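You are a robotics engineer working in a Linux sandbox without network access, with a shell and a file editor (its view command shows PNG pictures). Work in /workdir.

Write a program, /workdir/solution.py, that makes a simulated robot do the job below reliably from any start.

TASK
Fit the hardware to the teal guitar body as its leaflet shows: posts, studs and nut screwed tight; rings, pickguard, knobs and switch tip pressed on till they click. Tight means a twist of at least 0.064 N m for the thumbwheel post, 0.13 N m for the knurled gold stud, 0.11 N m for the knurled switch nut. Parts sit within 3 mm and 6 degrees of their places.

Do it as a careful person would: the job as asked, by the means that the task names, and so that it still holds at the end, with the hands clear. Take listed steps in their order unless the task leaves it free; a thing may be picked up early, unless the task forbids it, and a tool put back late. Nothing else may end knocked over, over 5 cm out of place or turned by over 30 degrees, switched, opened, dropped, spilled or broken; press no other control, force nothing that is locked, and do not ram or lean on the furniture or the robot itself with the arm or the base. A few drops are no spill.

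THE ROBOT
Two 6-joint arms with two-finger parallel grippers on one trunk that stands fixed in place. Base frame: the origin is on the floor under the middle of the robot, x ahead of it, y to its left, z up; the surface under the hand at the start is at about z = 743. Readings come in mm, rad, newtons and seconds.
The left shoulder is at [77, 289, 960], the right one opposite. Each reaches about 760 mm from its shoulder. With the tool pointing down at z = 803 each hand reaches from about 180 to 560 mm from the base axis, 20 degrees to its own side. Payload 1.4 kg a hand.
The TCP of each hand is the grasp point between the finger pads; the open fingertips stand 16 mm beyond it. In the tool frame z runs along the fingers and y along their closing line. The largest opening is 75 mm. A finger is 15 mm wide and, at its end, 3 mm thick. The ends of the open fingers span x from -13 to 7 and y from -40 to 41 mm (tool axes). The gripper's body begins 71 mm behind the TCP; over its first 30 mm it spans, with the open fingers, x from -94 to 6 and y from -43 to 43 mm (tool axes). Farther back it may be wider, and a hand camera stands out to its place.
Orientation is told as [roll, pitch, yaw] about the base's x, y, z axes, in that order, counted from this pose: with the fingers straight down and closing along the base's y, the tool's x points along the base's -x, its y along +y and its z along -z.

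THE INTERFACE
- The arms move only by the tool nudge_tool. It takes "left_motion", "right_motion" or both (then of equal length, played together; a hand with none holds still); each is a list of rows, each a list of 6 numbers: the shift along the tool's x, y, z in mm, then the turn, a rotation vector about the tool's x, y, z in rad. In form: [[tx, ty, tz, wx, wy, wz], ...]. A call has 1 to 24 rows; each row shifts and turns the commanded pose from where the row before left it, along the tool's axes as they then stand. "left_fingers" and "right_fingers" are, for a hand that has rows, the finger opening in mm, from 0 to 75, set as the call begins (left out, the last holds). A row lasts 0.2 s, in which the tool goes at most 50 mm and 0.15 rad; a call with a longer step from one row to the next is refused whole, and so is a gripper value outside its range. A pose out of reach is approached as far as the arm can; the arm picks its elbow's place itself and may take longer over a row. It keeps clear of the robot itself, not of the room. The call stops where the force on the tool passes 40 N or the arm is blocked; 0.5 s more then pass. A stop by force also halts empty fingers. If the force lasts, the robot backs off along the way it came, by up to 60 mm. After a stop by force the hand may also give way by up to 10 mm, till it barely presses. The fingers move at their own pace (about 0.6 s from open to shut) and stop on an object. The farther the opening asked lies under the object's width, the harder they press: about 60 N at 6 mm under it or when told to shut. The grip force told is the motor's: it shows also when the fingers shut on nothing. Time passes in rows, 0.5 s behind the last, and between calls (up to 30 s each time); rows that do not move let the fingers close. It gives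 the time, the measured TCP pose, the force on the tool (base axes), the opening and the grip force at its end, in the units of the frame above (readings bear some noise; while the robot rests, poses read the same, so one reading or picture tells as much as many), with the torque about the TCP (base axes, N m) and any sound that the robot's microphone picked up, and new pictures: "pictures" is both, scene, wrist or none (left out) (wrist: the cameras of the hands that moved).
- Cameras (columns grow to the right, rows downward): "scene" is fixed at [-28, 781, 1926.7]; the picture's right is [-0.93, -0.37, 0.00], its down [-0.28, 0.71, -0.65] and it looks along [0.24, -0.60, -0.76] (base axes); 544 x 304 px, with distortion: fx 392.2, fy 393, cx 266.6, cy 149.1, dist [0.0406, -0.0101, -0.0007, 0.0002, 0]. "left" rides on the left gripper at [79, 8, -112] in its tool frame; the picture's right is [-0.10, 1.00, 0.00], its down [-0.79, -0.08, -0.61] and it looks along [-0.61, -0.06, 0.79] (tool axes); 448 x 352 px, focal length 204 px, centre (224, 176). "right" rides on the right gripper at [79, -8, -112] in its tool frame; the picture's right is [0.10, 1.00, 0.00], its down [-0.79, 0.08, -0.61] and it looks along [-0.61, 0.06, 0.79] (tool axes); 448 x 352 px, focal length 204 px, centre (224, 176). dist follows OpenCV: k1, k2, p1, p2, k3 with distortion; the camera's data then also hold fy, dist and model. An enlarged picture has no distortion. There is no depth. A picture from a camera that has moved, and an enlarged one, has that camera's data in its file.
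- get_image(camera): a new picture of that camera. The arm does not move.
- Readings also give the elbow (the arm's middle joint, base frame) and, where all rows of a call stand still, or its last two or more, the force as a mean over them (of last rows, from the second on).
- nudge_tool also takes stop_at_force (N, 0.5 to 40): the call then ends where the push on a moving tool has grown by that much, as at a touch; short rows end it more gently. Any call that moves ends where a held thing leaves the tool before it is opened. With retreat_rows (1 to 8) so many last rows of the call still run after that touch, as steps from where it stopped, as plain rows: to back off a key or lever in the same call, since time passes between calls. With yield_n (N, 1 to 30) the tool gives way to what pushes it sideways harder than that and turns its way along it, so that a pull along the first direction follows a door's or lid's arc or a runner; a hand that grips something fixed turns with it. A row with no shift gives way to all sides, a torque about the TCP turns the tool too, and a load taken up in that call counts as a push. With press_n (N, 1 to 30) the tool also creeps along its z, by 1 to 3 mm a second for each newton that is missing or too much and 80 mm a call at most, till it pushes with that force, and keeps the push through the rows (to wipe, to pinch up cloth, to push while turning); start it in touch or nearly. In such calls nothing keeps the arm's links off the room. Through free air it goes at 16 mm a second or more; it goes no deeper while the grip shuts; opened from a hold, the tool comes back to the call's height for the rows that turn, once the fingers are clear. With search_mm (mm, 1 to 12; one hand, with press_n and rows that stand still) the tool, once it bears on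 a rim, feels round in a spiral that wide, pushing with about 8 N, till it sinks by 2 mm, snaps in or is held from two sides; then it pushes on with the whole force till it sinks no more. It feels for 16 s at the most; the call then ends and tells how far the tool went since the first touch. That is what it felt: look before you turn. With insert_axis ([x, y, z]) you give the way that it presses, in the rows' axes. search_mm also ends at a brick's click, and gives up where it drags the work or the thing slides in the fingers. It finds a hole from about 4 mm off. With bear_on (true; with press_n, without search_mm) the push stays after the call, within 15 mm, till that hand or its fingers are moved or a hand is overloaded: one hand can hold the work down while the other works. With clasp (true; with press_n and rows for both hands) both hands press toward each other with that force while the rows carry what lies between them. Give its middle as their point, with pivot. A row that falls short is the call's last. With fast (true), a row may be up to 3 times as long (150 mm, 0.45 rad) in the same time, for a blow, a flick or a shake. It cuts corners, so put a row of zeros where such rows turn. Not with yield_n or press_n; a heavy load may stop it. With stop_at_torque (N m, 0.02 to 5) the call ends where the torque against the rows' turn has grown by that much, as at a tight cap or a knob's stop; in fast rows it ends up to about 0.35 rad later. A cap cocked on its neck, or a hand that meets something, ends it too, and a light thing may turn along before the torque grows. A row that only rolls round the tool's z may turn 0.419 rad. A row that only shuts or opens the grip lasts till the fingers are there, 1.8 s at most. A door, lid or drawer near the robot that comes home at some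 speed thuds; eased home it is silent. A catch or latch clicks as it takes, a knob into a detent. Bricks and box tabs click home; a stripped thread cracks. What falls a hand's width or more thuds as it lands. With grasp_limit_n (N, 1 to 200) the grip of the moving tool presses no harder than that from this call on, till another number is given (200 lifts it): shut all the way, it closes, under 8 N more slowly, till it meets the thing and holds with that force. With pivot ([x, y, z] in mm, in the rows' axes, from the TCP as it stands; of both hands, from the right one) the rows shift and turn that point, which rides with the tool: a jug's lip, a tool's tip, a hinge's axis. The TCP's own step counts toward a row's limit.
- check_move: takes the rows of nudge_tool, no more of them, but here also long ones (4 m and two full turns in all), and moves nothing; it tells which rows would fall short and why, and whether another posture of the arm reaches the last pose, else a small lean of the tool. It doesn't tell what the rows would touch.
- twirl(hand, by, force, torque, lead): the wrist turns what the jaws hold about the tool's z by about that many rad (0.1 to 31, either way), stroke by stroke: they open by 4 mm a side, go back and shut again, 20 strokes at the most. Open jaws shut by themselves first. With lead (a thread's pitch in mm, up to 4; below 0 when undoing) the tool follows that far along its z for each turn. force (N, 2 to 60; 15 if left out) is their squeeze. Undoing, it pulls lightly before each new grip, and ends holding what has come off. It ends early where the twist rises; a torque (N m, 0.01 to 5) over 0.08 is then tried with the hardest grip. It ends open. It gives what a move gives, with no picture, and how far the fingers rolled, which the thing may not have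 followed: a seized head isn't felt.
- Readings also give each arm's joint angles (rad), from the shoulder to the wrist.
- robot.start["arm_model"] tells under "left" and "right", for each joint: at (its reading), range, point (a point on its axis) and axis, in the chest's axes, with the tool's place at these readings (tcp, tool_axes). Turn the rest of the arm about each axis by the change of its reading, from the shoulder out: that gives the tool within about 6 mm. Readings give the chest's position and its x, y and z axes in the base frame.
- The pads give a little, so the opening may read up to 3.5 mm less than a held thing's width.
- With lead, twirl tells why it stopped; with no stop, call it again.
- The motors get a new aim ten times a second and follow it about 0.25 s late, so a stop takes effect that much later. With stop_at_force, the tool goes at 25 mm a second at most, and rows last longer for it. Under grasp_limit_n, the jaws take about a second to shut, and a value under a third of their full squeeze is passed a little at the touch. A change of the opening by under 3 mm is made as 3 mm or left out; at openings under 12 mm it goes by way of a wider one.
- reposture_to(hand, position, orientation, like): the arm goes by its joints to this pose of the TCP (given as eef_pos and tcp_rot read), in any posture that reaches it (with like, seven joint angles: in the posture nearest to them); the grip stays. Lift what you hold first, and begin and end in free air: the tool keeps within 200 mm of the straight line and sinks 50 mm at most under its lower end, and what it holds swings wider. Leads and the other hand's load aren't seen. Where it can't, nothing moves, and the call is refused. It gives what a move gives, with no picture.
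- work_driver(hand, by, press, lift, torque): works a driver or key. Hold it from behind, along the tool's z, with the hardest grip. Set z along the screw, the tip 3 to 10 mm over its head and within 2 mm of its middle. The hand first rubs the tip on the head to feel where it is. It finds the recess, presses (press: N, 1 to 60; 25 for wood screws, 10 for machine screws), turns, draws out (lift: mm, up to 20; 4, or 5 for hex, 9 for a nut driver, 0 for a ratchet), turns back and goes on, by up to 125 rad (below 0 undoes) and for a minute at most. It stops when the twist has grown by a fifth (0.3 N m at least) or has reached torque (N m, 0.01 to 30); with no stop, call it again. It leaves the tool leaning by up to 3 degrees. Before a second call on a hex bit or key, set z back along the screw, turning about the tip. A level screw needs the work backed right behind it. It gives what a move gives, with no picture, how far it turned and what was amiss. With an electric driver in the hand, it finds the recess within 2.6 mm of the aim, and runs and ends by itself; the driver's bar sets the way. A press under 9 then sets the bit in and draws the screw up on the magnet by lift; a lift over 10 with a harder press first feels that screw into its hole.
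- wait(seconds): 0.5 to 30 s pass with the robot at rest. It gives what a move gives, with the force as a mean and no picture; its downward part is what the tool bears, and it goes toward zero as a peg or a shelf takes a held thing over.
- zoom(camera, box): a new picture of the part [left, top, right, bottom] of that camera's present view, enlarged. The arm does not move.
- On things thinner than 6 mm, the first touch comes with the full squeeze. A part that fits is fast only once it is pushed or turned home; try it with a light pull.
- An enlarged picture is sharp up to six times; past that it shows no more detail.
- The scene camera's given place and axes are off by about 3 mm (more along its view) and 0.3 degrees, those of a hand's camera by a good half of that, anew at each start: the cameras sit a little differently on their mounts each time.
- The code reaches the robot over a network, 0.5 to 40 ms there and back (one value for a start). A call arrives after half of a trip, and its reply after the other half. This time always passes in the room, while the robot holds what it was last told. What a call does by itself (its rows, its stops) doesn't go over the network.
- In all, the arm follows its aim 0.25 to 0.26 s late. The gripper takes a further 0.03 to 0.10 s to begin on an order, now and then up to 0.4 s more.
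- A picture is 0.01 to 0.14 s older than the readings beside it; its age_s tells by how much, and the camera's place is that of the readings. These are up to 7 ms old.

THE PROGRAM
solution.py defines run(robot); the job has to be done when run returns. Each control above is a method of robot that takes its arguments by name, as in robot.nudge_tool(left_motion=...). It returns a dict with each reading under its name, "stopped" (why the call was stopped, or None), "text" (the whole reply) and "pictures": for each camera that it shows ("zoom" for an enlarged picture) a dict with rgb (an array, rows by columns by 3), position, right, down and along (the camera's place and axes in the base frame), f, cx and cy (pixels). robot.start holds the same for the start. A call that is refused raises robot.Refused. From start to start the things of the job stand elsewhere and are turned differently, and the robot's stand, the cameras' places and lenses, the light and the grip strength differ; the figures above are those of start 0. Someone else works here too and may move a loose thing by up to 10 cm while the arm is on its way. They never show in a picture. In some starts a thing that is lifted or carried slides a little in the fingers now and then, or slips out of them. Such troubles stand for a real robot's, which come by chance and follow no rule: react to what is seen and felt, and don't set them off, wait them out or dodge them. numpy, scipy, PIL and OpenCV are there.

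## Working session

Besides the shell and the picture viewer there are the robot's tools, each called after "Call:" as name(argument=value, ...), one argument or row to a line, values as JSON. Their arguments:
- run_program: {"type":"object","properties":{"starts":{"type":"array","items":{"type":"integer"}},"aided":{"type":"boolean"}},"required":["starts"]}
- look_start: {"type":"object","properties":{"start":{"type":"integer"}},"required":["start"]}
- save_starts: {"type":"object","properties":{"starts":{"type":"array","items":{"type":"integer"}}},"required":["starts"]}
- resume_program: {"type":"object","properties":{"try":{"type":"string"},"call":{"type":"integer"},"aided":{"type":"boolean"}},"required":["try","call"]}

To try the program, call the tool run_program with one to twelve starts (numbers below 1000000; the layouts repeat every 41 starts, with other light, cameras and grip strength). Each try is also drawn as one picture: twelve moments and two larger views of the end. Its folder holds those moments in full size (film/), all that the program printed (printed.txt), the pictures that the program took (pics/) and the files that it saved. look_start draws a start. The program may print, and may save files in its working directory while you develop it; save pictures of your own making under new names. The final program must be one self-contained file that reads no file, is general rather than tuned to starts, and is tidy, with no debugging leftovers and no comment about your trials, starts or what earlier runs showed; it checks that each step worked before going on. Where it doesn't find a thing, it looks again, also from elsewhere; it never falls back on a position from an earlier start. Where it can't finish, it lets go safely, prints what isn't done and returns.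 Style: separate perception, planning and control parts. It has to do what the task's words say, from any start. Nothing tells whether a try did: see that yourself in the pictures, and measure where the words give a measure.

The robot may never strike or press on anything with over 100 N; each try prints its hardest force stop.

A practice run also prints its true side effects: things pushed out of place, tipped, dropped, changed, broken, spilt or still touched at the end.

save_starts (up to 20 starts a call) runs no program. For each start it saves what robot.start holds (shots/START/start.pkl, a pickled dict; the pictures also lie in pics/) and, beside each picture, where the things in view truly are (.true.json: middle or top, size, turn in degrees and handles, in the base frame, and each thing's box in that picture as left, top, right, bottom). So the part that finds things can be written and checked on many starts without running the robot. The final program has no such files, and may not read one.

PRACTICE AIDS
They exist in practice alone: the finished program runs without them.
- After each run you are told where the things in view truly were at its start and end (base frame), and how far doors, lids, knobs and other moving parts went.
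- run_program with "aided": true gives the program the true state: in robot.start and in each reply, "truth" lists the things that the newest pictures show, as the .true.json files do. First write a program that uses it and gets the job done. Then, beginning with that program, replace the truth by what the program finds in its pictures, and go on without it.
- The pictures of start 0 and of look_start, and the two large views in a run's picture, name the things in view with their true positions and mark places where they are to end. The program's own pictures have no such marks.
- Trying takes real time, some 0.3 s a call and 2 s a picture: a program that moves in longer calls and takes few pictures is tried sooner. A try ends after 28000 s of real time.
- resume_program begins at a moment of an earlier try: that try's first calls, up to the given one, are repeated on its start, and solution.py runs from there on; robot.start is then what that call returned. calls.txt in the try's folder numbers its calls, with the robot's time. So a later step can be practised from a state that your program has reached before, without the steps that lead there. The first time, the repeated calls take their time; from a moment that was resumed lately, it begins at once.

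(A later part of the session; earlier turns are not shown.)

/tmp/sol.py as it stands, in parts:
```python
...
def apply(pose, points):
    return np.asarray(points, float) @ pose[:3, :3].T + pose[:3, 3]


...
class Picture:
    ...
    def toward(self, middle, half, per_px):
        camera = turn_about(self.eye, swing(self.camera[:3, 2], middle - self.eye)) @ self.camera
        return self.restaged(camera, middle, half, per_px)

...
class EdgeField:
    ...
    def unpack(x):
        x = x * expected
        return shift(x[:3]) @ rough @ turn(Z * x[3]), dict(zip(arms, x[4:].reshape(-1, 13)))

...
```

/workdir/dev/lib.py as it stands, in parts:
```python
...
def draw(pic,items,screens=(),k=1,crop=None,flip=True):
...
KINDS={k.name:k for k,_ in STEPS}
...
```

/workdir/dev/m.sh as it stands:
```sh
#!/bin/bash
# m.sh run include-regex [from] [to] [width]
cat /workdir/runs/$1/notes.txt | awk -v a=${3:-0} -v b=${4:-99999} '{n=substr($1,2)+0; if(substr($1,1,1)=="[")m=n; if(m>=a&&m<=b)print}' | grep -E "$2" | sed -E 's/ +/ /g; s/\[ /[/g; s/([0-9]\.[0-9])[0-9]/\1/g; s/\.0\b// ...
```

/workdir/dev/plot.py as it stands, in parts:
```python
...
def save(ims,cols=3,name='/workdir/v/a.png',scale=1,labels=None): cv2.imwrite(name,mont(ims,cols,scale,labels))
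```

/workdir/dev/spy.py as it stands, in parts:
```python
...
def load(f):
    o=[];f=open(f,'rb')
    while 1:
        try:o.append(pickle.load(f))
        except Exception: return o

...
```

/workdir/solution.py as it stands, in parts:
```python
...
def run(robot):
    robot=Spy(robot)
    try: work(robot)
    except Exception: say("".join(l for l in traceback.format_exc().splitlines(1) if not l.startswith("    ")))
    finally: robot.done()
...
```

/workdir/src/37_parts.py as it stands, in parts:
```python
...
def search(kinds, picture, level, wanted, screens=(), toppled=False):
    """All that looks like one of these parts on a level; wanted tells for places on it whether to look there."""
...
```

Call:
run_program(
  starts=[0,1,4,5,6,7,8,9],
  aided=true,
)

```text
start 0: the program ran to its end; ended at 3042 s after 2504 calls; force stops 0; side effects: none; picture: runs/033_start0/film.png
truly, at the start (base frame, mm): cream humbucker middle [299.0, -592.0, 751.0], turned -76.0 degrees; silver humbucker middle [444.0, -588.0, 751.0], turned 155.0 degrees; black humbucker middle [281.0, -484.0, 751.0], turned -100.0 degrees; saddle bridge middle [366.0, 337.0, 746.0], turned -144.0 degrees; gold tailpiece middle [571.0, 178.0, 747.0], turned -109.0 degrees; round switch plate middle [594.0, -413.0, 741.0], turned -40.0 degrees; thumbwheel post middle [544.0, 254.0, 755.0], turned -11.0 degrees; thumbwheel post middle [475.0, 246.0, 755.0], turned 151.0 degrees; knurled gold stud middle [371.0, 113.0, 753.0], turned 65.0 degrees; knurled gold stud middle [533.0, 299.0, 753.0], turned 123.0 degrees; pickup ring middle [433.0, -416.0, 744.0], turned -90.0 degrees; pickup ring middle [431.0, -487.0, 744.0], turned -97.0 degrees; pickup ring middle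 [734.0, -398.0, 744.0], turned 101.0 degrees; cream pickguard middle [536.0, -465.0, 755.0], turned -90.0 degrees; amber volume knob middle [590.0, 254.0, 748.0], turned 162.0 degrees; amber volume knob middle [267.0, 167.0, 748.0], turned -136.0 degrees
truly, at the end (base frame, mm): cream humbucker middle [419.0, -230.0, 784.0], turned -89.0 degrees; silver humbucker middle [418.0, -174.0, 784.0], turned 91.0 degrees; black humbucker middle [418.0, -119.0, 784.0], turned -89.0 degrees; saddle bridge middle [417.0, -73.0, 800.0], turned -89.0 degrees; gold tailpiece middle [416.0, -16.0, 792.0], turned -102.0 degrees; round switch plate middle [505.0, -289.0, 786.0], turned 159.0 degrees; thumbwheel post middle [453.0, -72.0, 791.0], turned -29.0 degrees; thumbwheel post middle [379.0, -73.0, 791.0], turned 10.0 degrees; knurled gold stud middle [456.0, -24.0, 788.0], turned -16.0 degrees; knurled gold stud middle [375.0, -25.0, 788.0], turned 163.0 degrees; pickup ring middle [417.0, -118.0, 789.0], turned -89.0 degrees; pickup ring middle [418.0, -174.0, 789.0], turned -89.0 degrees; pickup ring middle [419.0, -230.0, 789.0], turned 91.0 degrees; cream pickguard middle [347.0, -205.0, 793.0], turned -89.0 degrees; amber volume knob middle [290.0, -57.0, 796.0], turned -77.0 degrees; amber volume knob middle [319.0, -102.0, 796.0], turned 134.0 degrees
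Trying again: the fingers do not get round the thumbwheel post.
Trying again: the fingers do not get round the thumbwheel post.
Trying again: the fingers do not get round the thumbwheel post.
Trying again: the fingers do not get round the thumbwheel post.
Trying again: the fingers do not get round the thumbwheel post.
Trying again: the fingers do not get round the thumbwheel post.
Trying again: the fingers do not get round the thumbwheel post.
Trying again: the fingers do not get round the thumbwheel post.
Trying again: the gold stud sticks on its way down.
Trying again: the fingers missed the gold stud.
Trying again: the fingers missed the gold stud.
Trying again: the gold stud is not where it was.
Trying again: the left arm: left hand out of reach, approached as far as the arm can.
Trying again: the fingers missed the gold stud.
Trying again: the gold stud sticks on its way down.
Trying again: the fingers do not get round the switch plate.
Trying again: the switch tip sticks on its way down.

start 1: the program ran to its end; ended at 2168 s after 1843 calls; force stops 0; side effects: none; picture: runs/033_start1/film.png
truly, at the start (base frame, mm): cream humbucker middle [285.0, -396.0, 751.0], turned -24.0 degrees; silver humbucker middle [222.0, -523.0, 751.0], turned -93.0 degrees; saddle bridge middle [438.0, 449.0, 746.0], turned -37.0 degrees; gold tailpiece middle [509.0, 235.0, 747.0], turned -4.0 degrees; round switch plate middle [331.0, -552.0, 741.0], turned 112.0 degrees; thumbwheel post middle [645.0, 172.0, 755.0], turned 111.0 degrees; thumbwheel post middle [574.0, 321.0, 755.0], turned -165.0 degrees; knurled gold stud middle [556.0, 190.0, 753.0], turned 143.0 degrees; knurled gold stud middle [200.0, 314.0, 753.0], turned -143.0 degrees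; pickup ring middle [383.0, -382.0, 744.0], turned -89.0 degrees; pickup ring middle [336.0, -484.0, 744.0], turned -80.0 degrees; pickup ring middle [619.0, -440.0, 744.0], turned -59.0 degrees; cream pickguard middle [483.0, -435.0, 755.0], turned -92.0 degrees; amber volume knob middle [493.0, 350.0, 748.0], turned -143.0 degrees; amber volume knob middle [229.0, 249.0, 748.0], turned 37.0 degrees; black tone knob middle [237.0, 366.0, 748.0], turned 84.0 degrees
truly, at the end (base frame, mm): cream humbucker middle [370.0, -182.0, 784.0], turned -90.0 degrees; silver humbucker middle [370.0, -126.0, 784.0], turned -90.0 degrees; black humbucker middle [370.0, -70.0, 784.0], turned 90.0 degrees; saddle bridge middle [370.0, -23.0, 800.0], turned -90.0 degrees; gold tailpiece middle [370.0, 24.0, 792.0], turned -90.0 degrees; round switch plate middle [453.0, -241.0, 786.0], turned -26.0 degrees; thumbwheel post middle [407.0, -24.0, 791.0], turned 155.0 degrees; thumbwheel post middle [333.0, -24.0, 791.0], turned 142.0 degrees; knurled gold stud middle [410.0, 24.0, 788.0], turned 40.0 degrees; knurled gold stud middle [328.0, 24.0, 788.0], turned 48.0 degrees; pickup ring middle [370.0, -70.0, 789.0], turned -90.0 degrees; pickup ring middle [370.0, -126.0, 789.0], turned -90.0 degrees; pickup ring middle [370.0, -182.0, 789.0], turned -90.0 degrees; cream pickguard middle [298.0, -156.0, 793.0], turned -90.0 degrees; amber volume knob middle [244.0, -6.0, 796.0], turned -96.0 degrees; amber volume knob middle [272.0, -52.0, 796.0], turned 7.0 degrees
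Trying again: the gold stud is not seated.
Trying again: a pose is out of the left arm's reach.
Trying again: the pickup ring does not click.
Trying again: the switch tip sticks on its way down.

start 4: the program ran to its end; ended at 2705 s after 2303 calls; force stops 1, the hardest at 40 N; side effects: none; picture: runs/033_start4/film.png
truly, at the start (base frame, mm): cream humbucker middle [276.0, -596.0, 751.0], turned -176.0 degrees; silver humbucker middle [275.0, -392.0, 751.0], turned 87.0 degrees; black humbucker middle [299.0, -502.0, 751.0], turned -56.0 degrees; saddle bridge middle [320.0, 284.0, 746.0], turned 73.0 degrees; gold tailpiece middle [558.0, 189.0, 747.0], turned 101.0 degrees; round switch plate middle [646.0, -556.0, 741.0], turned 149.0 degrees; thumbwheel post middle [478.0, 159.0, 755.0], turned 27.0 degrees; knurled gold stud middle [392.0, 362.0, 753.0], turned 88.0 degrees; knurled gold stud middle [334.0, 201.0, 753.0], turned 66.0 degrees; pickup ring middle [428.0, -428.0, 744.0], turned -97.0 degrees; pickup ring middle [433.0, -511.0, 744.0], turned -85.0 degrees; pickup ring middle [394.0, -587.0, 744.0], turned 101.0 degrees; cream pickguard middle [545.0, -467.0, 755.0], turned -90.0 degrees; amber volume knob middle [759.0, 118.0, 748.0], turned -143.0 degrees; amber volume knob middle [524.0, 301.0, 748.0], turned -159.0 degrees; black tone knob middle [321.0, 346.0, 748.0], turned 8.0 degrees
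truly, at the end (base frame, mm): cream humbucker middle [420.0, -231.0, 784.0], turned -90.0 degrees; silver humbucker middle [419.0, -176.0, 784.0], turned 90.0 degrees; black humbucker middle [419.0, -119.0, 784.0], turned -90.0 degrees; saddle bridge middle [419.0, -73.0, 800.0], turned 90.0 degrees; gold tailpiece middle [420.0, -24.0, 792.0], turned 90.0 degrees; round switch plate middle [503.0, -292.0, 786.0], turned 60.0 degrees; thumbwheel post middle [456.0, -73.0, 791.0], turned 94.0 degrees; thumbwheel post middle [382.0, -73.0, 791.0], turned -125.0 degrees; knurled gold stud middle [378.0, -25.0, 788.0], turned 96.0 degrees; knurled gold stud middle [460.0, -25.0, 791.0], turned 112.0 degrees; pickup ring middle [420.0, -119.0, 789.0], turned -90.0 degrees; pickup ring middle [420.0, -175.0, 789.0], turned -90.0 degrees; pickup ring middle [420.0, -231.0, 789.0], turned 90.0 degrees; cream pickguard middle [348.0, -205.0, 793.0], turned -90.0 degrees; amber volume knob middle [293.0, -56.0, 796.0], turned -54.0 degrees; amber volume knob middle [321.0, -102.0, 796.0], turned 143.0 degrees
Trying again: the gold stud is not seated.
Trying again: the fingers missed the gold stud.
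Trying again: the right arm: stopped in row 7 (right hand): the held thing left the tool; the commanded pose is now the measured one.
Trying again: the left arm: stopped in row 18 (left hand): the force on the tool passed its limit at 40 N (the readings are from after the stop); the commanded pose is now the measured one.
Trying again: the amber knob does not get to its place.
Trying again: the switch tip sticks on its way down.

start 5: the program ran to its end; ended at 4041 s after 3300 calls; force stops 0; side effects: none; picture: runs/033_start5/film.png
truly, at the start (base frame, mm): cream humbucker middle [264.0, -410.0, 751.0], turned -88.0 degrees; silver humbucker middle [229.0, -262.0, 751.0], turned -99.0 degrees; black humbucker middle [232.0, -336.0, 751.0], turned -101.0 degrees; saddle bridge middle [534.0, 341.0, 746.0], turned 4.0 degrees; gold tailpiece middle [661.0, 331.0, 747.0], turned 17.0 degrees; round switch plate middle [623.0, -274.0, 741.0], turned -34.0 degrees; thumbwheel post middle [468.0, 333.0, 755.0], turned -131.0 degrees; thumbwheel post middle [265.0, 500.0, 755.0], turned 126.0 degrees; knurled gold stud middle [423.0, 355.0, 753.0], turned 34.0 degrees; knurled gold stud middle [301.0, 445.0, 753.0], turned -105.0 degrees; pickup ring middle [335.0, -260.0, 744.0], turned -91.0 degrees; pickup ring middle [361.0, -350.0, 744.0], turned -179.0 degrees; pickup ring middle [395.0, -461.0, 744.0], turned -77.0 degrees; cream pickguard middle [486.0, -315.0, 755.0], turned -90.0 degrees; amber volume knob middle [211.0, 309.0, 748.0], turned 98.0 degrees; amber volume knob middle [213.0, 454.0, 748.0], turned -161.0 degrees
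truly, at the end (base frame, mm): cream humbucker middle [370.0, -82.0, 784.0], turned -90.0 degrees; silver humbucker middle [370.0, -27.0, 784.0], turned -90.0 degrees; black humbucker middle [369.0, 30.0, 784.0], turned -90.0 degrees; saddle bridge middle [370.0, 76.0, 796.0], turned -90.0 degrees; gold tailpiece middle [369.0, 125.0, 792.0], turned -90.0 degrees; round switch plate middle [455.0, -142.0, 786.0], turned -75.0 degrees; thumbwheel post middle [459.0, 288.0, 749.0], turned 169.0 degrees; thumbwheel post middle [407.0, 76.0, 791.0], turned -173.0 degrees; knurled gold stud middle [411.0, 124.0, 788.0], turned 69.0 degrees; knurled gold stud middle [329.0, 124.0, 788.0], turned -110.0 degrees; pickup ring middle [370.0, 30.0, 789.0], turned -90.0 degrees; pickup ring middle [370.0, -26.0, 789.0], turned -90.0 degrees; pickup ring middle [370.0, -82.0, 789.0], turned -90.0 degrees; cream pickguard middle [298.0, -56.0, 793.0], turned -90.0 degrees; amber volume knob middle [272.0, 48.0, 796.0], turned 146.0 degrees; amber volume knob middle [244.0, 94.0, 796.0], turned -163.0 degrees
Trying again: the thumbwheel post is not where it was.
Trying again: the thumbwheel post is not where it was.
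Trying again: the thumbwheel post is not where it was.
Trying again: the thumbwheel post is not where it was.
Trying again: the fingers do not get round the thumbwheel post.
Trying again: the thumbwheel post is not where it was.
Trying again: the fingers do not get round the thumbwheel post.
Trying again: the fingers do not get round the thumbwheel post.
Trying again: the fingers do not get round the thumbwheel post.
Trying again: the fingers do not get round the thumbwheel post.
Trying again: a thumbwheel post is nowhere to be seen.
Trying again: a thumbwheel post is nowhere to be seen.
Trying again: a thumbwheel post is nowhere to be seen.
Trying again: the fingers do not get round the tailpiece.
Trying again: the left arm: stopped in row 14 (left hand): the held thing left the tool; the commanded pose is now the measured one.
Trying again: the switch nut cannot be put there as it is held.
Trying again: the fingers do not get round the switch nut.
Trying again: the switch nut cannot be put there as it is held.
Trying again: the fingers do not get round the switch nut.
Trying again: the switch nut is not where it was.

start 6: the program ran to its end; ended at 2528 s after 2050 calls; force stops 0; side effects: none; picture: runs/033_start6/film.png
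truly, at the start (base frame, mm): cream humbucker middle [236.0, -646.0, 751.0], turned -81.0 degrees; silver humbucker middle [215.0, -501.0, 751.0], turned 50.0 degrees; black humbucker middle [323.0, -544.0, 751.0], turned -96.0 degrees; saddle bridge middle [443.0, 276.0, 746.0], turned 59.0 degrees; gold tailpiece middle [487.0, 103.0, 747.0], turned -35.0 degrees; round switch plate middle [529.0, -529.0, 745.0], turned 24.0 degrees; thumbwheel post middle [303.0, 62.0, 755.0], turned -166.0 degrees; thumbwheel post middle [216.0, 177.0, 755.0], turned -3.0 degrees; knurled gold stud middle [316.0, 245.0, 753.0], turned -26.0 degrees; knurled gold stud middle [353.0, 154.0, 753.0], turned 15.0 degrees; pickup ring middle [368.0, -472.0, 744.0], turned -96.0 degrees; pickup ring middle [592.0, -543.0, 744.0], turned 172.0 degrees; pickup ring middle [344.0, -632.0, 744.0], turned -98.0 degrees; cream pickguard middle [486.0, -515.0, 755.0], turned -90.0 degrees; amber volume knob middle [345.0, 53.0, 748.0], turned -5.0 degrees; amber volume knob middle [265.0, 138.0, 748.0], turned 80.0 degrees
truly, at the end (base frame, mm): cream humbucker middle [370.0, -282.0, 784.0], turned -90.0 degrees; silver humbucker middle [370.0, -225.0, 784.0], turned 90.0 degrees; black humbucker middle [370.0, -170.0, 784.0], turned -90.0 degrees; saddle bridge middle [371.0, -124.0, 800.0], turned 90.0 degrees; gold tailpiece middle [369.0, -76.0, 792.0], turned 89.0 degrees; round switch plate middle [455.0, -341.0, 786.0], turned 65.0 degrees; thumbwheel post middle [407.0, -124.0, 791.0], turned 29.0 degrees; thumbwheel post middle [333.0, -124.0, 791.0], turned 165.0 degrees; knurled gold stud middle [329.0, -76.0, 788.0], turned -10.0 degrees; knurled gold stud middle [411.0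, -76.0, 788.0], turned -72.0 degrees; pickup ring middle [370.0, -170.0, 789.0], turned -90.0 degrees; pickup ring middle [370.0, -226.0, 789.0], turned -90.0 degrees; pickup ring middle [370.0, -282.0, 789.0], turned 90.0 degrees; cream pickguard middle [298.0, -256.0, 793.0], turned -90.0 degrees; amber volume knob middle [272.0, -152.0, 796.0], turned -2.0 degrees; amber volume knob middle [244.0, -106.0, 796.0], turned 80.0 degrees
Trying again: the gold stud is not where it was.
Trying again: the gold stud is not where it was.
Trying again: the fingers missed the gold stud.
Trying again: the fingers do not get round the bridge.
Trying again: the fingers do not get round the switch nut.

start 7: the program ran to its end; ended at 3313 s after 3300 calls; force stops 0; side effects: none; picture: runs/033_start7/film.png
truly, at the start (base frame, mm): cream humbucker middle [368.0, -648.0, 751.0], turned 54.0 degrees; silver humbucker middle [376.0, -468.0, 751.0], turned 115.0 degrees; black humbucker middle [369.0, -568.0, 751.0], turned -103.0 degrees; saddle bridge middle [427.0, 317.0, 746.0], turned 32.0 degrees; gold tailpiece middle [557.0, 256.0, 747.0], turned -172.0 degrees; round switch plate middle [549.0, -509.0, 746.0], turned 15.0 degrees; thumbwheel post middle [634.0, 127.0, 755.0], turned 164.0 degrees; thumbwheel post middle [387.0, 60.0, 755.0], turned -113.0 degrees; knurled gold stud middle [422.0, 203.0, 753.0], turned 24.0 degrees; knurled gold stud middle [557.0, 68.0, 753.0], turned 87.0 degrees; pickup ring middle [475.0, -472.0, 744.0], turned -90.0 degrees; pickup ring middle [490.0, -557.0, 744.0], turned 88.0 degrees; pickup ring middle [474.0, -629.0, 744.0], turned -98.0 degrees; cream pickguard middle [586.0, -514.0, 755.0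], turned -90.0 degrees; amber volume knob middle [413.0, 158.0, 748.0], turned 172.0 degrees; amber volume knob middle [624.0, 59.0, 748.0], turned 38.0 degrees
truly, at the end (base frame, mm): cream humbucker middle [368.0, -648.0, 751.0], turned 54.0 degrees; silver humbucker middle [376.0, -468.0, 751.0], turned 115.0 degrees; black humbucker middle [369.0, -568.0, 751.0], turned -103.0 degrees; saddle bridge middle [427.0, 317.0, 746.0], turned 32.0 degrees; gold tailpiece middle [369.0, 104.0, 747.0], turned -120.0 degrees; round switch plate middle [549.0, -509.0, 746.0], turned 15.0 degrees; thumbwheel post middle [433.0, -124.0, 791.0], turned 119.0 degrees; thumbwheel post middle [507.0, -124.0, 791.0], turned 34.0 degrees; knurled gold stud middle [422.0, 203.0, 753.0], turned 24.0 degrees; knurled gold stud middle [511.0, -76.0, 795.0], turned -49.0 degrees; pickup ring middle [475.0, -472.0, 744.0], turned -90.0 degrees; pickup ring middle [490.0, -557.0, 744.0], turned 88.0 degrees; pickup ring middle [474.0, -629.0, 744.0], turned -98.0 degrees; cream pickguard middle [586.0, -514.0, 755.0], turned -90.0 degrees; amber volume knob middle [413.0, 158.0, 748.0], turned 172.0 degrees; amber volume knob middle [624.0, 59.0, 748.0], turned 38.0 degrees
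Trying again: the tailpiece is not seated.
Trying again: the tailpiece does not go in.
Trying again: the tailpiece does not go in.
Trying again: the tailpiece does not go in.
Trying again: the tailpiece does not go in.
Trying again: the tailpiece does not go in.
Trying again: the tailpiece is not where it was.
Trying again: the tailpiece does not go in.
Trying again: the tailpiece does not go in.
Trying again: a pose is out of the right arm's reach.
Trying again: the tailpiece does not go in.
Trying again: the tailpiece does not go in.
Trying again: the tailpiece does not go in.
Trying again: the tailpiece does not go in.
Trying again: the tailpiece does not go in.
Trying again: the tailpiece does not go in.
Trying again: a tailpiece could not be fitted.

start 8: the program ran to its end; ended at 2577 s after 2227 calls; force stops 0; side effects: none; picture: runs/033_start8/film.png
truly, at the start (base frame, mm): cream humbucker middle [625.0, -502.0, 751.0], turned -162.0 degrees; silver humbucker middle [347.0, -414.0, 751.0], turned 101.0 degrees; black humbucker middle [307.0, -496.0, 751.0], turned 129.0 degrees; saddle bridge middle [389.0, 187.0, 746.0], turned 176.0 degrees; gold tailpiece middle [736.0, 88.0, 747.0], turned 47.0 degrees; round switch plate middle [578.0, -417.0, 745.0], turned -156.0 degrees; thumbwheel post middle [497.0, 118.0, 755.0], turned -161.0 degrees; knurled gold stud middle [260.0, 201.0, 753.0], turned -153.0 degrees; knurled gold stud middle [387.0, 357.0, 753.0], turned -126.0 degrees; pickup ring middle [448.0, -408.0, 744.0], turned 97.0 degrees; pickup ring middle [447.0, -509.0, 744.0], turned 28.0 degrees; pickup ring middle [334.0, -591.0, 744.0], turned -105.0 degrees; cream pickguard middle [536.0, -465.0,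 755.0], turned -90.0 degrees; amber volume knob middle [335.0, 139.0, 748.0], turned -106.0 degrees; amber volume knob middle [326.0, 283.0, 748.0], turned -59.0 degrees; black tone knob middle [604.0, 175.0, 748.0], turned -163.0 degrees
truly, at the end (base frame, mm): cream humbucker middle [419.0, -232.0, 784.0], turned 90.0 degrees; silver humbucker middle [419.0, -176.0, 784.0], turned 90.0 degrees; black humbucker middle [419.0, -119.0, 784.0], turned -90.0 degrees; saddle bridge middle [419.0, -73.0, 800.0], turned -90.0 degrees; gold tailpiece middle [784.0, 90.0, 747.0], turned 37.0 degrees; round switch plate middle [504.0, -292.0, 786.0], turned -89.0 degrees; thumbwheel post middle [457.0, -74.0, 791.0], turned -159.0 degrees; thumbwheel post middle [383.0, -74.0, 791.0], turned -172.0 degrees; knurled gold stud middle [379.0, -26.0, 795.0], turned 89.0 degrees; knurled gold stud middle [387.0, 357.0, 753.0], turned -126.0 degrees; pickup ring middle [420.0, -120.0, 789.0], turned 90.0 degrees; pickup ring middle [420.0, -176.0, 789.0], turned 90.0 degrees; pickup ring middle [420.0, -232.0, 789.0], turned -90.0 degrees; cream pickguard middle [348.0, -206.0, 793.0], turned -90.0 degrees; amber volume knob middle [322.0, -102.0, 796.0], turned -137.0 degrees; amber volume knob middle [294.0, -56.0, 796.0], turned -89.0 degrees
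Trying again: the thumbwheel post is not where it was.
Trying again: the fingers missed the tailpiece.
Trying again: the fingers missed the tailpiece.
Trying again: a pose is out of the left arm's reach.
Trying again: the hands have no way to move the tailpiece.
Trying again: the hands have no way to move the tailpiece.
Trying again: the hands have no way to move the tailpiece.
Trying again: the pickup ring is not where it was.
Trying again: the switch nut is not where it was.
Trying again: the fingers missed the switch nut.

start 9: the program ran to its end; ended at 2827 s after 2451 calls; force stops 0; side effects: none; picture: runs/033_start9/film.png
truly, at the start (base frame, mm): cream humbucker middle [362.0, -646.0, 751.0], turned -83.0 degrees; silver humbucker middle [329.0, -469.0, 751.0], turned -108.0 degrees; black humbucker middle [353.0, -570.0, 751.0], turned -110.0 degrees; saddle bridge middle [599.0, 160.0, 746.0], turned -4.0 degrees; gold tailpiece middle [688.0, 92.0, 747.0], turned -112.0 degrees; round switch plate middle [627.0, -584.0, 746.0], turned 147.0 degrees; thumbwheel post middle [683.0, 262.0, 755.0], turned -153.0 degrees; knurled gold stud middle [556.0, 75.0, 753.0], turned 158.0 degrees; knurled gold stud middle [363.0, 75.0, 753.0], turned 13.0 degrees; pickup ring middle [474.0, -487.0, 744.0], turned -81.0 degrees; pickup ring middle [712.0, -631.0, 744.0], turned 145.0 degrees; pickup ring middle [487.0, -611.0, 744.0], turned 82.0 degrees; cream pickguard middle [586.0, -518.0, 755.0], turned -95.0 degrees; amber volume knob middle [583.0, 307.0, 748.0], turned -14.0 degrees; amber volume knob middle [331.0, 186.0, 748.0], turned 46.0 degrees; black tone knob middle [522.0, 336.0, 748.0], turned 6.0 degrees
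truly, at the end (base frame, mm): cream humbucker middle [470.0, -282.0, 784.0], turned 90.0 degrees; silver humbucker middle [470.0, -226.0, 784.0], turned -90.0 degrees; black humbucker middle [470.0, -169.0, 784.0], turned -90.0 degrees; saddle bridge middle [470.0, -123.0, 800.0], turned -90.0 degrees; gold tailpiece middle [469.0, -76.0, 792.0], turned -91.0 degrees; round switch plate middle [554.0, -342.0, 786.0], turned -40.0 degrees; thumbwheel post middle [507.0, -124.0, 791.0], turned -98.0 degrees; thumbwheel post middle [433.0, -124.0, 791.0], turned 94.0 degrees; knurled gold stud middle [511.0, -76.0, 788.0], turned 164.0 degrees; knurled gold stud middle [429.0, -76.0, 788.0], turned -162.0 degrees; pickup ring middle [470.0, -170.0, 789.0], turned -90.0 degrees; pickup ring middle [717.0, -633.0, 744.0], turned 145.0 degrees; pickup ring middle [470.0, -226.0, 789.0], turned 90.0 degrees; cream pickguard middle [391.0, 235.0, 741.0], turned 61.0 degrees; amber volume knob middle [344.0, -106.0, 796.0], turned -76.0 degrees; amber volume knob middle [372.0, -152.0, 796.0], turned -14.0 degrees
Trying again: the gold stud is not seated.
Trying again: the bridge is not seated.
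Trying again: the pickup ring is not where it was.
Trying again: the hands have no way to move the pickup ring.
Trying again: the hands have no way to move the pickup ring.
Trying again: the hands have no way to move the pickup ring.
Trying again: the hands have no way to move the pickup ring.
Trying again: the fingers do not get round the pickguard.
Trying again: the fingers do not get round the pickguard.
Trying again: the fingers do not get round the pickguard.
Trying again: the fingers do not get round the pickguard.
Trying again: the fingers do not get round the pickguard.
Trying again: the fingers do not get round the pickguard.
Trying again: the fingers do not get round the pickguard.
Trying again: the fingers do not get round the pickguard.
Trying again: the black knob is not where it was.
Trying again: the switch tip sticks on its way down.
```

```bash
cd /workdir; for s in 0 1 4 5 6 7 8 9; do tail -1 runs/033_start$s/notes.txt | cut -c1-150; done; python - <<'EOF'
import pstats
p=pstats.Stats('/workdir/runs/033_start0/prof');R=sorted(p.stats.items(),key=lambda x:-x[1][3])
print([(k[2],v[1],round(v[3])) for k,v in R if 'src/' in k[0] and k[0][-16:].find('_job')<0 and v[3]>12 and not any(s in k[0] for s in('80_','70_'))])
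EOF
```

```text
[2504 3042s] real 3329 cpu 466 {'zoom': (819, 365), 'reposture_to': (196, 89), 'nudge_tool': (1460, 1987), 'get_image': (29, 14)}
[1843 2168s] real 2593 cpu 273 {'zoom': (695, 330), 'reposture_to': (123, 63), 'nudge_tool': (1013, 1580), 'get_image': (12, 7)}
[2303 2705s] real 2801 cpu 289 {'zoom': (868, 410), 'reposture_to': (174, 80), 'nudge_tool': (1235, 1728), 'get_image': (26, 13)}
[3301 4041s] real 5991 cpu 2595 {'zoom': (1574, 574), 'reposture_to': (288, 125), 'nudge_tool': (1296, 2064), 'get_image': (142, 53)}
[2050 2528s] real 2665 cpu 335 {'zoom': (722, 323), 'reposture_to': (150, 68), 'nudge_tool': (1162, 1618), 'get_image': (16, 8)}
[3301 3312s] real 3422 cpu 245 {'zoom': (1214, 532), 'reposture_to': (158, 65), 'nudge_tool': (1902, 2276), 'get_image': (26, 12)}
[2227 2577s] real 3679 cpu 1110 {'zoom': (1026, 385), 'reposture_to': (220, 98), 'nudge_tool': (914, 1470), 'get_image': (67, 25)}
[2451 2827s] real 3121 cpu 428 {'zoom': (867, 367), 'reposture_to': (193, 83), 'nudge_tool': (1349, 1814), 'get_image': (42, 20)}
[('play', 1407, 1997), ('follow', 663, 1407), ('picture', 848, 383), ('locate', 1214, 358), ('picture_of', 719, 333), ('step', 579, 324), ('take_stock', 5, 310), ('search', 25, 310), ('settle', 268, 292), ('glide', 221, 255), ('unhidden', 26125, 249), ('hides', 536969, 225), ('next_move', 82, 212), ('outline_from', 17614, 211), ('__init__', 6256, 208), ('sight_part', 258, 206), ('fit', 3224, 193), ('pose_costs', 12905, 185), ('tightness', 12905, 179), ('slide', 7290, 178), ('sight_body', 254, 175), ('<genexpr>', 8178, 170), ('__init__', 8523, 163), ('push', 45, 128), ('relax', 93, 121), ('sight_grip', 205, 110), ('best_sweep', 7, 95), ('__init__', 252, 95), ('synchronise', 196, 89), ('finger_room', 283, 85), ('clearance', 78353, 76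), ('joint_frames', 47439, 74), ('patches_from', 8511, 64), ('best_attitude', 76, 60), ('elbow_room', 13815, 59), ('gap', 337, 57), ('forward', 31989, 51), ('cells', 112608, 46), ('edge_candidates', 8721, 42), ('panorama', 11, 37), ('bulk_points', 13392, 36), ('likely_places', 140, 36), ('unit', 594661, 31), ('<genexpr>', 3642, 30), ('toward', 2428, 30), ('restaged', 2454, 29), ('carried_by', 60860, 26), ('backward', 30155, 24), ('match_body', 30, 22), ('gather', 21149, 22), ('__init__', 1547, 20), ('__call__', 2652, 18), ('shift', 709606, 18), ('project', 74968, 17), ('<genexpr>', 90, 16), ('turn', 421182, 14), ('<genexpr>', 34884, 14), ('shows', 20075, 13), ('sample', 32498, 13), ('apply', 708519, 13)]
```

```bash
cd /workdir && dev/m.sh 033_start0 'TROUBLE|plan|take|part|assigned thumb' 120 165 130 | head -24
```

```text
[128 120s] assigned thumbwheel post 0.9 [469.7 255.4 753.1] 0
[128 120s] assigned thumbwheel post 0.8 [539.3 259.1 754] 0
[128 120s] plan thumbwheel post n 1 total 2.1 pick 0.7 put 1.3 left tilt -0.1 -0.1 from [469.7 255.4 753.1] to 0 [451.3 -72.4 776.
[133 158s] part 18 sup 0.8 hue 1 merit 0.8 moved [-0.7 -5.6 -1] lean 0 foot -3.1
[133 158s] plan thumbwheel post n 1 total 1.6 pick 0.2 put 1.4 left tilt -0.2 -0.2 from [469 249.7 752.1] to 0 [451.3 -72.4 776.7]
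[136 162s] part 18 sup 0.8 hue 1 merit 0.8 moved [-1.6 0 0.3] lean 0 foot -2.8
[136 162s] plan thumbwheel post n 1 total 1.7 pick 0.3 put 1.4 left tilt -0.2 -0.2 from [467.4 249.8 752.5] to 0 [451.3 -72.4 776.
[138 165s] part 5 sup 0.8 hue 1 merit 0.8 moved [0.2 -0.5 -0.3] lean 0 foot -3.1
[138 165s] take 26 [0.9 -1 -2. ] [-3.9 0. 0.1]
[145 171s] part 5 sup 0.7 hue 1 merit 0.7 moved [1.3 -0.6 -0.6] lean 0 foot -3.7
[145 171s] take 0 [3.7 -1.1 -4.9] [0.5 1.6 3.6]
[151 174s] part 5 sup 0.7 hue 1 merit 0.7 moved [0.3 -0.5 -0.3] lean 0 foot -4.1
[151 174s] take 0 [3.5 -1 -5. ] [4.2 1.2 3.1]
[157 178s] part 5 sup 0.7 hue 1 merit 0.7 moved [-0.4 -0.4 0.1] lean 0 foot -3.9
[157 178s] take 0 [3.2 -1 -4.9 ] [4.6 1.6 2.5]
[157 178s] TROUBLE the fingers do not get round the thumbwheel post [('fit_part', 71), ('fetch', 111), ('take', 72), ('straddle', 
```

```bash
cd /workdir/dev && cat > pick.py <<'EOF'
"""pick.py W run:n[:R] ... : nearest kept picture at or before call n; R = half-size mm (0 = whole)"""
from spy import *; from plot import *
W=int(sys.argv[1]);ims=[];lab=[];C={}
for a in sys.argv[2:]:
    run,n,*R=a.split(':');run=run if '_' in run else os.environ['RUN']+'_start'+run
    D=C.setdefault(run,None) or load(f'/workdir/runs/{run}/pics.pkl');C[run]=D
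    d=[d for d in D if d['n']<=int(n) and (R==['0'] or 'kind' in d)][-1];p=unpack(d['pic']);it=[]
    if 'kind' in d:
        sh=KINDS[d['kind']].shape;r=float(R[0]) if R else sh.radius*1.1+9;it=[(sh,d['pose'])]
        if r: p=p.toward(apply(d['pose'],sh.middle),r,2*r/W)
    elif d['tag']=='body': it=[(BODY,d['pose'])]
    ims.append(draw(p,[] if os.environ.get('RAW') else it,k=W/p.size[0]));lab.append('%s:%d'%(run.split('start')[1],d['n']))
save(ims,max(1,min(len(ims),1500//W)),labels=lab)
EOF
cd ..; for s in 5 6 8; do dev/m.sh 033_start$s 'TROUBLE|FAILED' 0 9999 220 | sed -E "s/\('([a-z_]+)', [0-9]+\),?/\1/g; s/TROUBLE //; s/fit_part //" | cut -c1-130; echo; done; cd dev; RUN=033 python pick.py 300 0:133:30 0:145 0:157
```

```text
[130 146s] the thumbwheel post is not where it was [fetch approach approach sight_part]
[292 368s] the thumbwheel post is not where it was [fetch take straddle sight_part]
[450 579s] the thumbwheel post is not where it was [fetch take straddle sight_part]
[615 813s] the thumbwheel post is not where it was [fetch take straddle sight_part]
[760 1015s] the fingers do not get round the thumbwheel post [fetch take straddle]
[906 1222s] the thumbwheel post is not where it was [fetch take straddle sight_part]
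[940 1277s] the fingers do not get round the thumbwheel post [fetch take straddle]
[1094 1507s] the fingers do not get round the thumbwheel post [fetch take straddle]
[1248 1722s] the fingers do not get round the thumbwheel post [fetch take straddle]
[1288 1801s] the fingers do not get round the thumbwheel post [fetch take straddle]
[1489 2006s] a thumbwheel post is nowhere to be seen [look_for]
[1655 2161s] a thumbwheel post is nowhere to be seen [look_for]
[1821 2317s] a thumbwheel post is nowhere to be seen [look_for]
[1906 2398s] FAILED a thumbwheel post could not be fitted
[1944 2473s] the fingers do not get round the tailpiece [fetch take straddle]
[1991 2530s] the left arm: stopped in row 14 (left hand): the held thing left the tool; the commanded pose is now the measured one
[3048 3714s] the switch nut cannot be put there as it is held [bring handiest]
[3100 3773s] the fingers do not get round the switch nut [fetch take straddle]
[3157 3843s] the switch nut cannot be put there as it is held [bring handiest]
[3206 3898s] the fingers do not get round the switch nut [fetch take straddle]
[3264 3976s] the switch nut is not where it was [screw look sight_part]

[384 500s] the gold stud is not where it was [fetch approach approach sight_part]
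[467 612s] the gold stud is not where it was [fetch take straddle sight_part]
[921 1256s] the fingers missed the gold stud [screw check_grip]
[1069 1454s] the fingers do not get round the bridge [fetch take straddle]
[1806 2172s] the fingers do not get round the switch nut [fetch take straddle]

[234 288s] the thumbwheel post is not where it was [fetch take straddle sight_part]
[383 479s] the fingers missed the tailpiece [fetch take check_grip]
[426 523s] the fingers missed the tailpiece [fetch take check_grip]
[495 610s] a pose is out of the left arm's reach [fetch draw_nearer glide line through]
[647 810s] the hands have no way to move the tailpiece [fetch draw_nearer best_drag]
[796 1002s] the hands have no way to move the tailpiece [fetch draw_nearer best_drag]
[1115 1339s] the hands have no way to move the tailpiece [fetch draw_nearer best_drag]
[1463 1668s] the pickup ring is not where it was [fetch approach approach sight_part]
[1865 2072s] the switch nut is not where it was [fetch approach approach sight_part]
[2109 2412s] the fingers missed the switch nut [screw check_grip]
```

View /workdir/v/a.png

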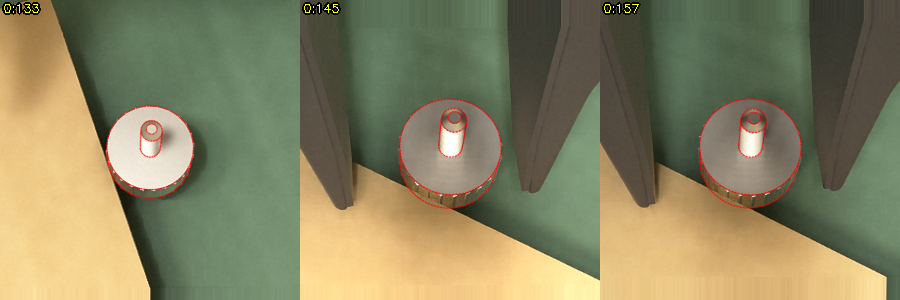

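```bash
cd /workdir; dev/m.sh 033_start5 'assigned thumb|part 18' 120 460 100 | head -14; cd dev; RUN=033 python pick.py 250 5:130:35 5:292:30 5:450:30 5:760:30 5:1944 5:3100:30 6:384:35 6:467:30 6:1069 6:1806:30 8:234:30 8:1865:35
```

```text
[127 112s] assigned thumbwheel post 0.8 [244.1 505.2 757.6] 0
[127 112s] assigned thumbwheel post 0.8 [452.5 341.9 756.4] 0
[130 146s] part 18 sup 0 hue 0 merit 0 moved [1.7 0 0.2] lean 0 foot -0.7
[138 160s] part 18 sup 0 hue 0 merit 0 moved [-2.8 1.7 -0.6] lean 0 foot -1.6
[252 273s] assigned thumbwheel post 0.8 [244.4 505.2 757.5] 0
[252 273s] assigned thumbwheel post 0.5 [443.2 295.8 750.3] 1.6
[257 310s] part 18 sup 0.6 hue 0.6 merit 0.5 moved [-2.3 -2.4 -8.1] lean 1.6 foot 0.7
[261 329s] part 18 sup 0.7 hue 0.8 merit 0.7 moved [1.2 1.5 6.2] lean 1.5 foot 6
[265 348s] part 18 sup 0.6 hue 0.6 merit 0.5 moved [-0.9 -0.7 -10] lean 1.6 foot -3.4
[412 508s] assigned thumbwheel post 0.9 [244.5 506.3 759.3] 0
[412 508s] assigned thumbwheel post 0.5 [443 297.2 751] 1.5
[417 546s] part 18 sup 0.6 hue 0.6 merit 0.5 moved [-1.7 -3.3 -12] lean 1.6 foot -3
```

View /workdir/v/a.png

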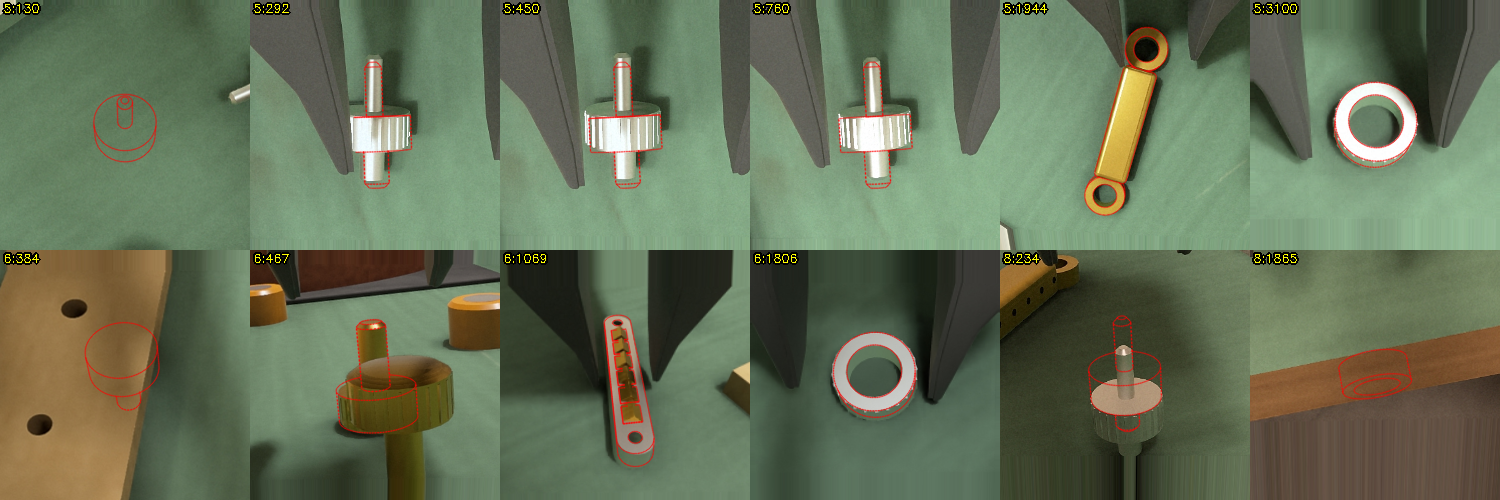

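```bash
cd /workdir; cat > dev/feet.py <<'EOF'
import re,glob,sys,numpy as np
for f in sorted(glob.glob(f'/workdir/runs/{sys.argv[1]}_*/notes.txt')):
    out={'left':[],'right':[]}
    for l in open(f):
        m=re.search(r'plan (.*) n \d+ .* (left|right) tilt',l)
        if m: k,side=m[1].split()[-1][:3],m[2]
        m=re.search(r'part 5 .* foot (\S+)',l)
        if m: foot=float(m[1])
        if ' take ' in l: tk=True
        if ' closed ' in l and tk:
            tk=False
            if foot<30: out[side].append('%s%+.0f'%(k,foot-13.5*(k=='pic')))
    print(f.split('/')[3][9:],'L',' '.join(out['left']),'| R',' '.join(out['right']))
EOF
python dev/feet.py 033; dev/m.sh 033_start5 'part|grip|closed|take' 3025 3100 125 | head -24
```

```text
0 L pos-4 pos-3 tai-2 stu+22 stu+5 stu+9 bri-1 kno-1 kno-2 kno-1 kno-1 | R stu+3 stu+10 hum-1 hum+1 hum-2 hum+2 hum-1 rin-1 rin-0 rin+0 pic-1 pla-3 nut+1 tip+4
1 L pos-3 pos-4 tai-2 stu-3 stu-2 bri-1 kno-1 kno-1 kno-1 kno-2 nut-3 tip-2 | R hum-2 hum-1 hum-2 rin-1 rin-0 rin+2 rin+2 pic-0 pla+1 tip+4
4 L pos-1 pos-3 tai-1 stu-2 stu-2 bri-3 kno-1 kno-2 kno-2 kno-2 tip-2 | R hum+0 hum-2 hum+5 hum+3 rin-0 rin+0 rin+0 pic-1 pla+1 nut+3 tip+3
5 L pos-1 tai+0 tai-2 stu-1 stu-1 bri-1 kno-1 kno-2 kno-0 kno-0 nut-3 nut-3 nut-1 | R hum-2 hum-2 hum-2 rin-1 rin-1 rin-1 rin+0 pic-1 pla+2
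6 L tai-3 stu+26 stu+8 stu-1 bri-4 kno-3 kno-3 tip-2 | R pos+1 pos+2 hum-0 hum-0 hum+3 hum-0 rin-0 rin+0 rin+1 rin+2 rin+2 pic+0 kno+1 kno+2 pla+4 nut+1 tip+1
7 L pos-3 tai-4 tai+1 stu-2 | R pos+2 tai+5 tai+6 tai+6 tai+6 tai+5 tai+6 tai+5 tai+4 tai+6 tai+5 tai+5
8 L pos-4 pos-2 tai-1 tai-2 stu-3 bri-2 kno-3 kno-2 kno-3 kno-2 nut-4 | R hum-2 hum-2 hum-0 hum-1 rin-2 rin-1 rin+2 rin+5 pic-2 pla+2 nut+3 tip+3
9 L pos-3 pos-3 tai-2 stu-1 bri-6 pic-17 kno-3 kno-3 kno-4 nut-4 | R stu+4 bri+5 hum+1 hum-1 hum+6 hum+2 rin+1 rin+4 pic+2 kno+6 pla+8 pla+2 nut+3 tip+2
[3028 3692s] part 15 sup 0.9 hue 0.8 merit 0.9 moved [0.7 0.1 0.5] lean 0 foot 45.1
[3034 3703s] part 18 sup 0.8 hue 1 merit 0.8 moved [-0.7 -3 -2.9] lean 0.1 foot -5.2
[3036 3705s] part 5 sup 0.9 hue 0.6 merit 0.8 moved [-1 0.7 2.7] lean 0 foot -2.5
[3036 3705s] take 12.9 [-1.5 0.1 1.5] [-1.3 -0.4 1.8]
[3038 3706s] part 5 sup 0.8 hue 0.6 merit 0.8 moved [-0.2 -0.3 -0.2] lean 0 foot -2.7
[3038 3706s] take 12.9 [-0.5 -0 -2.2] [1.3 1.3 -0.8]
[3045 3711s] part 5 sup 0.9 hue 0.8 merit 0.9 moved [-0.2 0.2 0] lean 0 foot -2.6
[3045 3711s] take 0 [-0.3 -0.4 -0.9 ] [0.2 0.9 0. ]
[3046 3712s] closed 16.7 19.2 [-0.1 -1.1 1.5]
[3048 3714s] grip sup 0.6 change [0.8 -2.5 -4.6 -10.7 -5.3 -0.1] y [-6.9 -0.5 19]
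[3048 3714s] TROUBLE the switch nut cannot be put there as it is held [('fit_part', 72), ('bring', 143), ('handiest', 231)]
[3053 3721s] grip sup 0.7 change [0 -0.1 -0.6 -1.1 -0.5 0] y [-7.3 -0.5 19.5]
[3058 3727s] part 10 sup 0.9 hue 1 merit 0.9 moved [-0.6 2.2 4] lean 0 foot -2
[3068 3744s] part 18 sup 0.8 hue 1 merit 0.8 moved [1.7 1.9 -0.9] lean 0 foot -2.9
[3071 3751s] part 18 sup 0.9 hue 1 merit 0.9 moved [-1.1 -2.7 -0.4] lean 0.1 foot -3.4
[3074 3755s] part 18 sup 0.8 hue 1 merit 0.8 moved [1 -0.6 -2] lean 0.1 foot -5.3
[3076 3757s] part 5 sup 0.7 hue 1 merit 0.7 moved [-0.1 1.1 1.8] lean 0 foot -3.6
[3076 3757s] take 13.1 [0 1.1 1.1] [0.5 -1. 1.9]
[3079 3759s] part 5 sup 0.9 hue 1 merit 0.9 moved [-0.8 -0.7 0] lean 0.1 foot -3.5
[3079 3759s] take 13.1 [-0.5 -0.1 0.8] [-1.8 -0.9 0.7]
[3081 3760s] part 5 sup 0.8 hue 1 merit 0.8 moved [0.3 -1 -2] lean 0.1 foot -5.5
[3081 3760s] take 13.1 [-0.8 -0.7 -2.7 ] [1.3 0.4 -0.5]
[3088 3765s] part 5 sup 0.7 hue 1 merit 0.7 moved [-0.5 1.8 2.5] lean 0 foot -3
[3088 3765s] take 0 [-1.4 -0.3 -1.1] [-0.7 -0.5 5.9]
```

```bash
cd /workdir; for s in 0 1 4 7 9; do dev/m.sh 033_start$s 'TROUBLE|FAILED' 0 9999 220 | sed -E "s/\('([a-z_]+)', [0-9]+\),?/\1/g; s/TROUBLE //; s/fit_part //; s/ [0-9]+s\]//;s/the //g" | cut -c1-100 | awk '{k=$0; sub(/^[^ ]* /,"",k); if(k==p) printf " %s", $1; else printf "\n%s", $0; p=k}'; echo; done; cd dev; RUN=033 python pick.py 300 5:3045 5:3048 5:3157 5:3264 8:2108
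```

```text
[157 fingers do not get round thumbwheel post [fetch take straddle] [193 [237 [397 [433 [470 [507 [543
[780 gold stud sticks on its way down [insert]
[870 fingers missed gold stud [screw check_grip] [922
[1043 gold stud is not where it was [fetch approach approach sight_part]
[1110 left arm: left hand out of reach, approached as far as arm can [fetch approach approach travel
[1151 fingers missed gold stud [fetch take check_grip]
[1266 gold stud sticks on its way down [insert]
[2200 fingers do not get round switch plate [fetch take straddle]
[2447 switch tip sticks on its way down [insert]

[619 gold stud is not seated [fit_part]
[826 a pose is out of left arm's reach [fetch draw_nearer glide line through]
[1185 pickup ring does not click [insert]
[1774 switch tip sticks on its way down [insert]

[520 gold stud is not seated [fit_part]
[944 fingers missed gold stud [screw check_grip]
[1164 right arm: stopped in row 7 (right hand): held thing left tool; commanded pose is now measured
[1638 left arm: stopped in row 18 (left hand): force on tool passed its limit at 40 N (readings are 
[1811 amber knob does not get to its place [fetch]
[2236 switch tip sticks on its way down [insert]

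[396 tailpiece is not seated [fit_part]
[525 tailpiece does not go in [insert enter] [673 [825 [1003 [1152
[1180 tailpiece is not where it was [fetch approach approach sight_part]
[1334 tailpiece does not go in [insert enter]
[1357 FAILED a tailpiece could not be fitted
[1611 tailpiece does not go in [insert enter]
[1842 a pose is out of right arm's reach [insert enter rub through]
[2083 tailpiece does not go in [insert enter] [2313 [2559 [2782 [3021 [3261
[3281 a tailpiece could not be fitted [check_tailpiece do_step]

[474 gold stud is not seated [fit_part]
[977 bridge is not seated [fit_part]
[1294 pickup ring is not where it was [fetch draw_nearer approach sight_part]
[1438 hands have no way to move pickup ring [fetch draw_nearer best_drag] [1452 [1466 [1480
[1560 fingers do not get round pickguard [fetch take straddle] [1607 [1669 [1706 [1743 [1780 [1820 [1861
[1871 FAILED a pickguard could not be fitted
[1920 black knob is not where it was [fetch take straddle sight_part]
[2382 switch tip sticks on its way down [insert]
```

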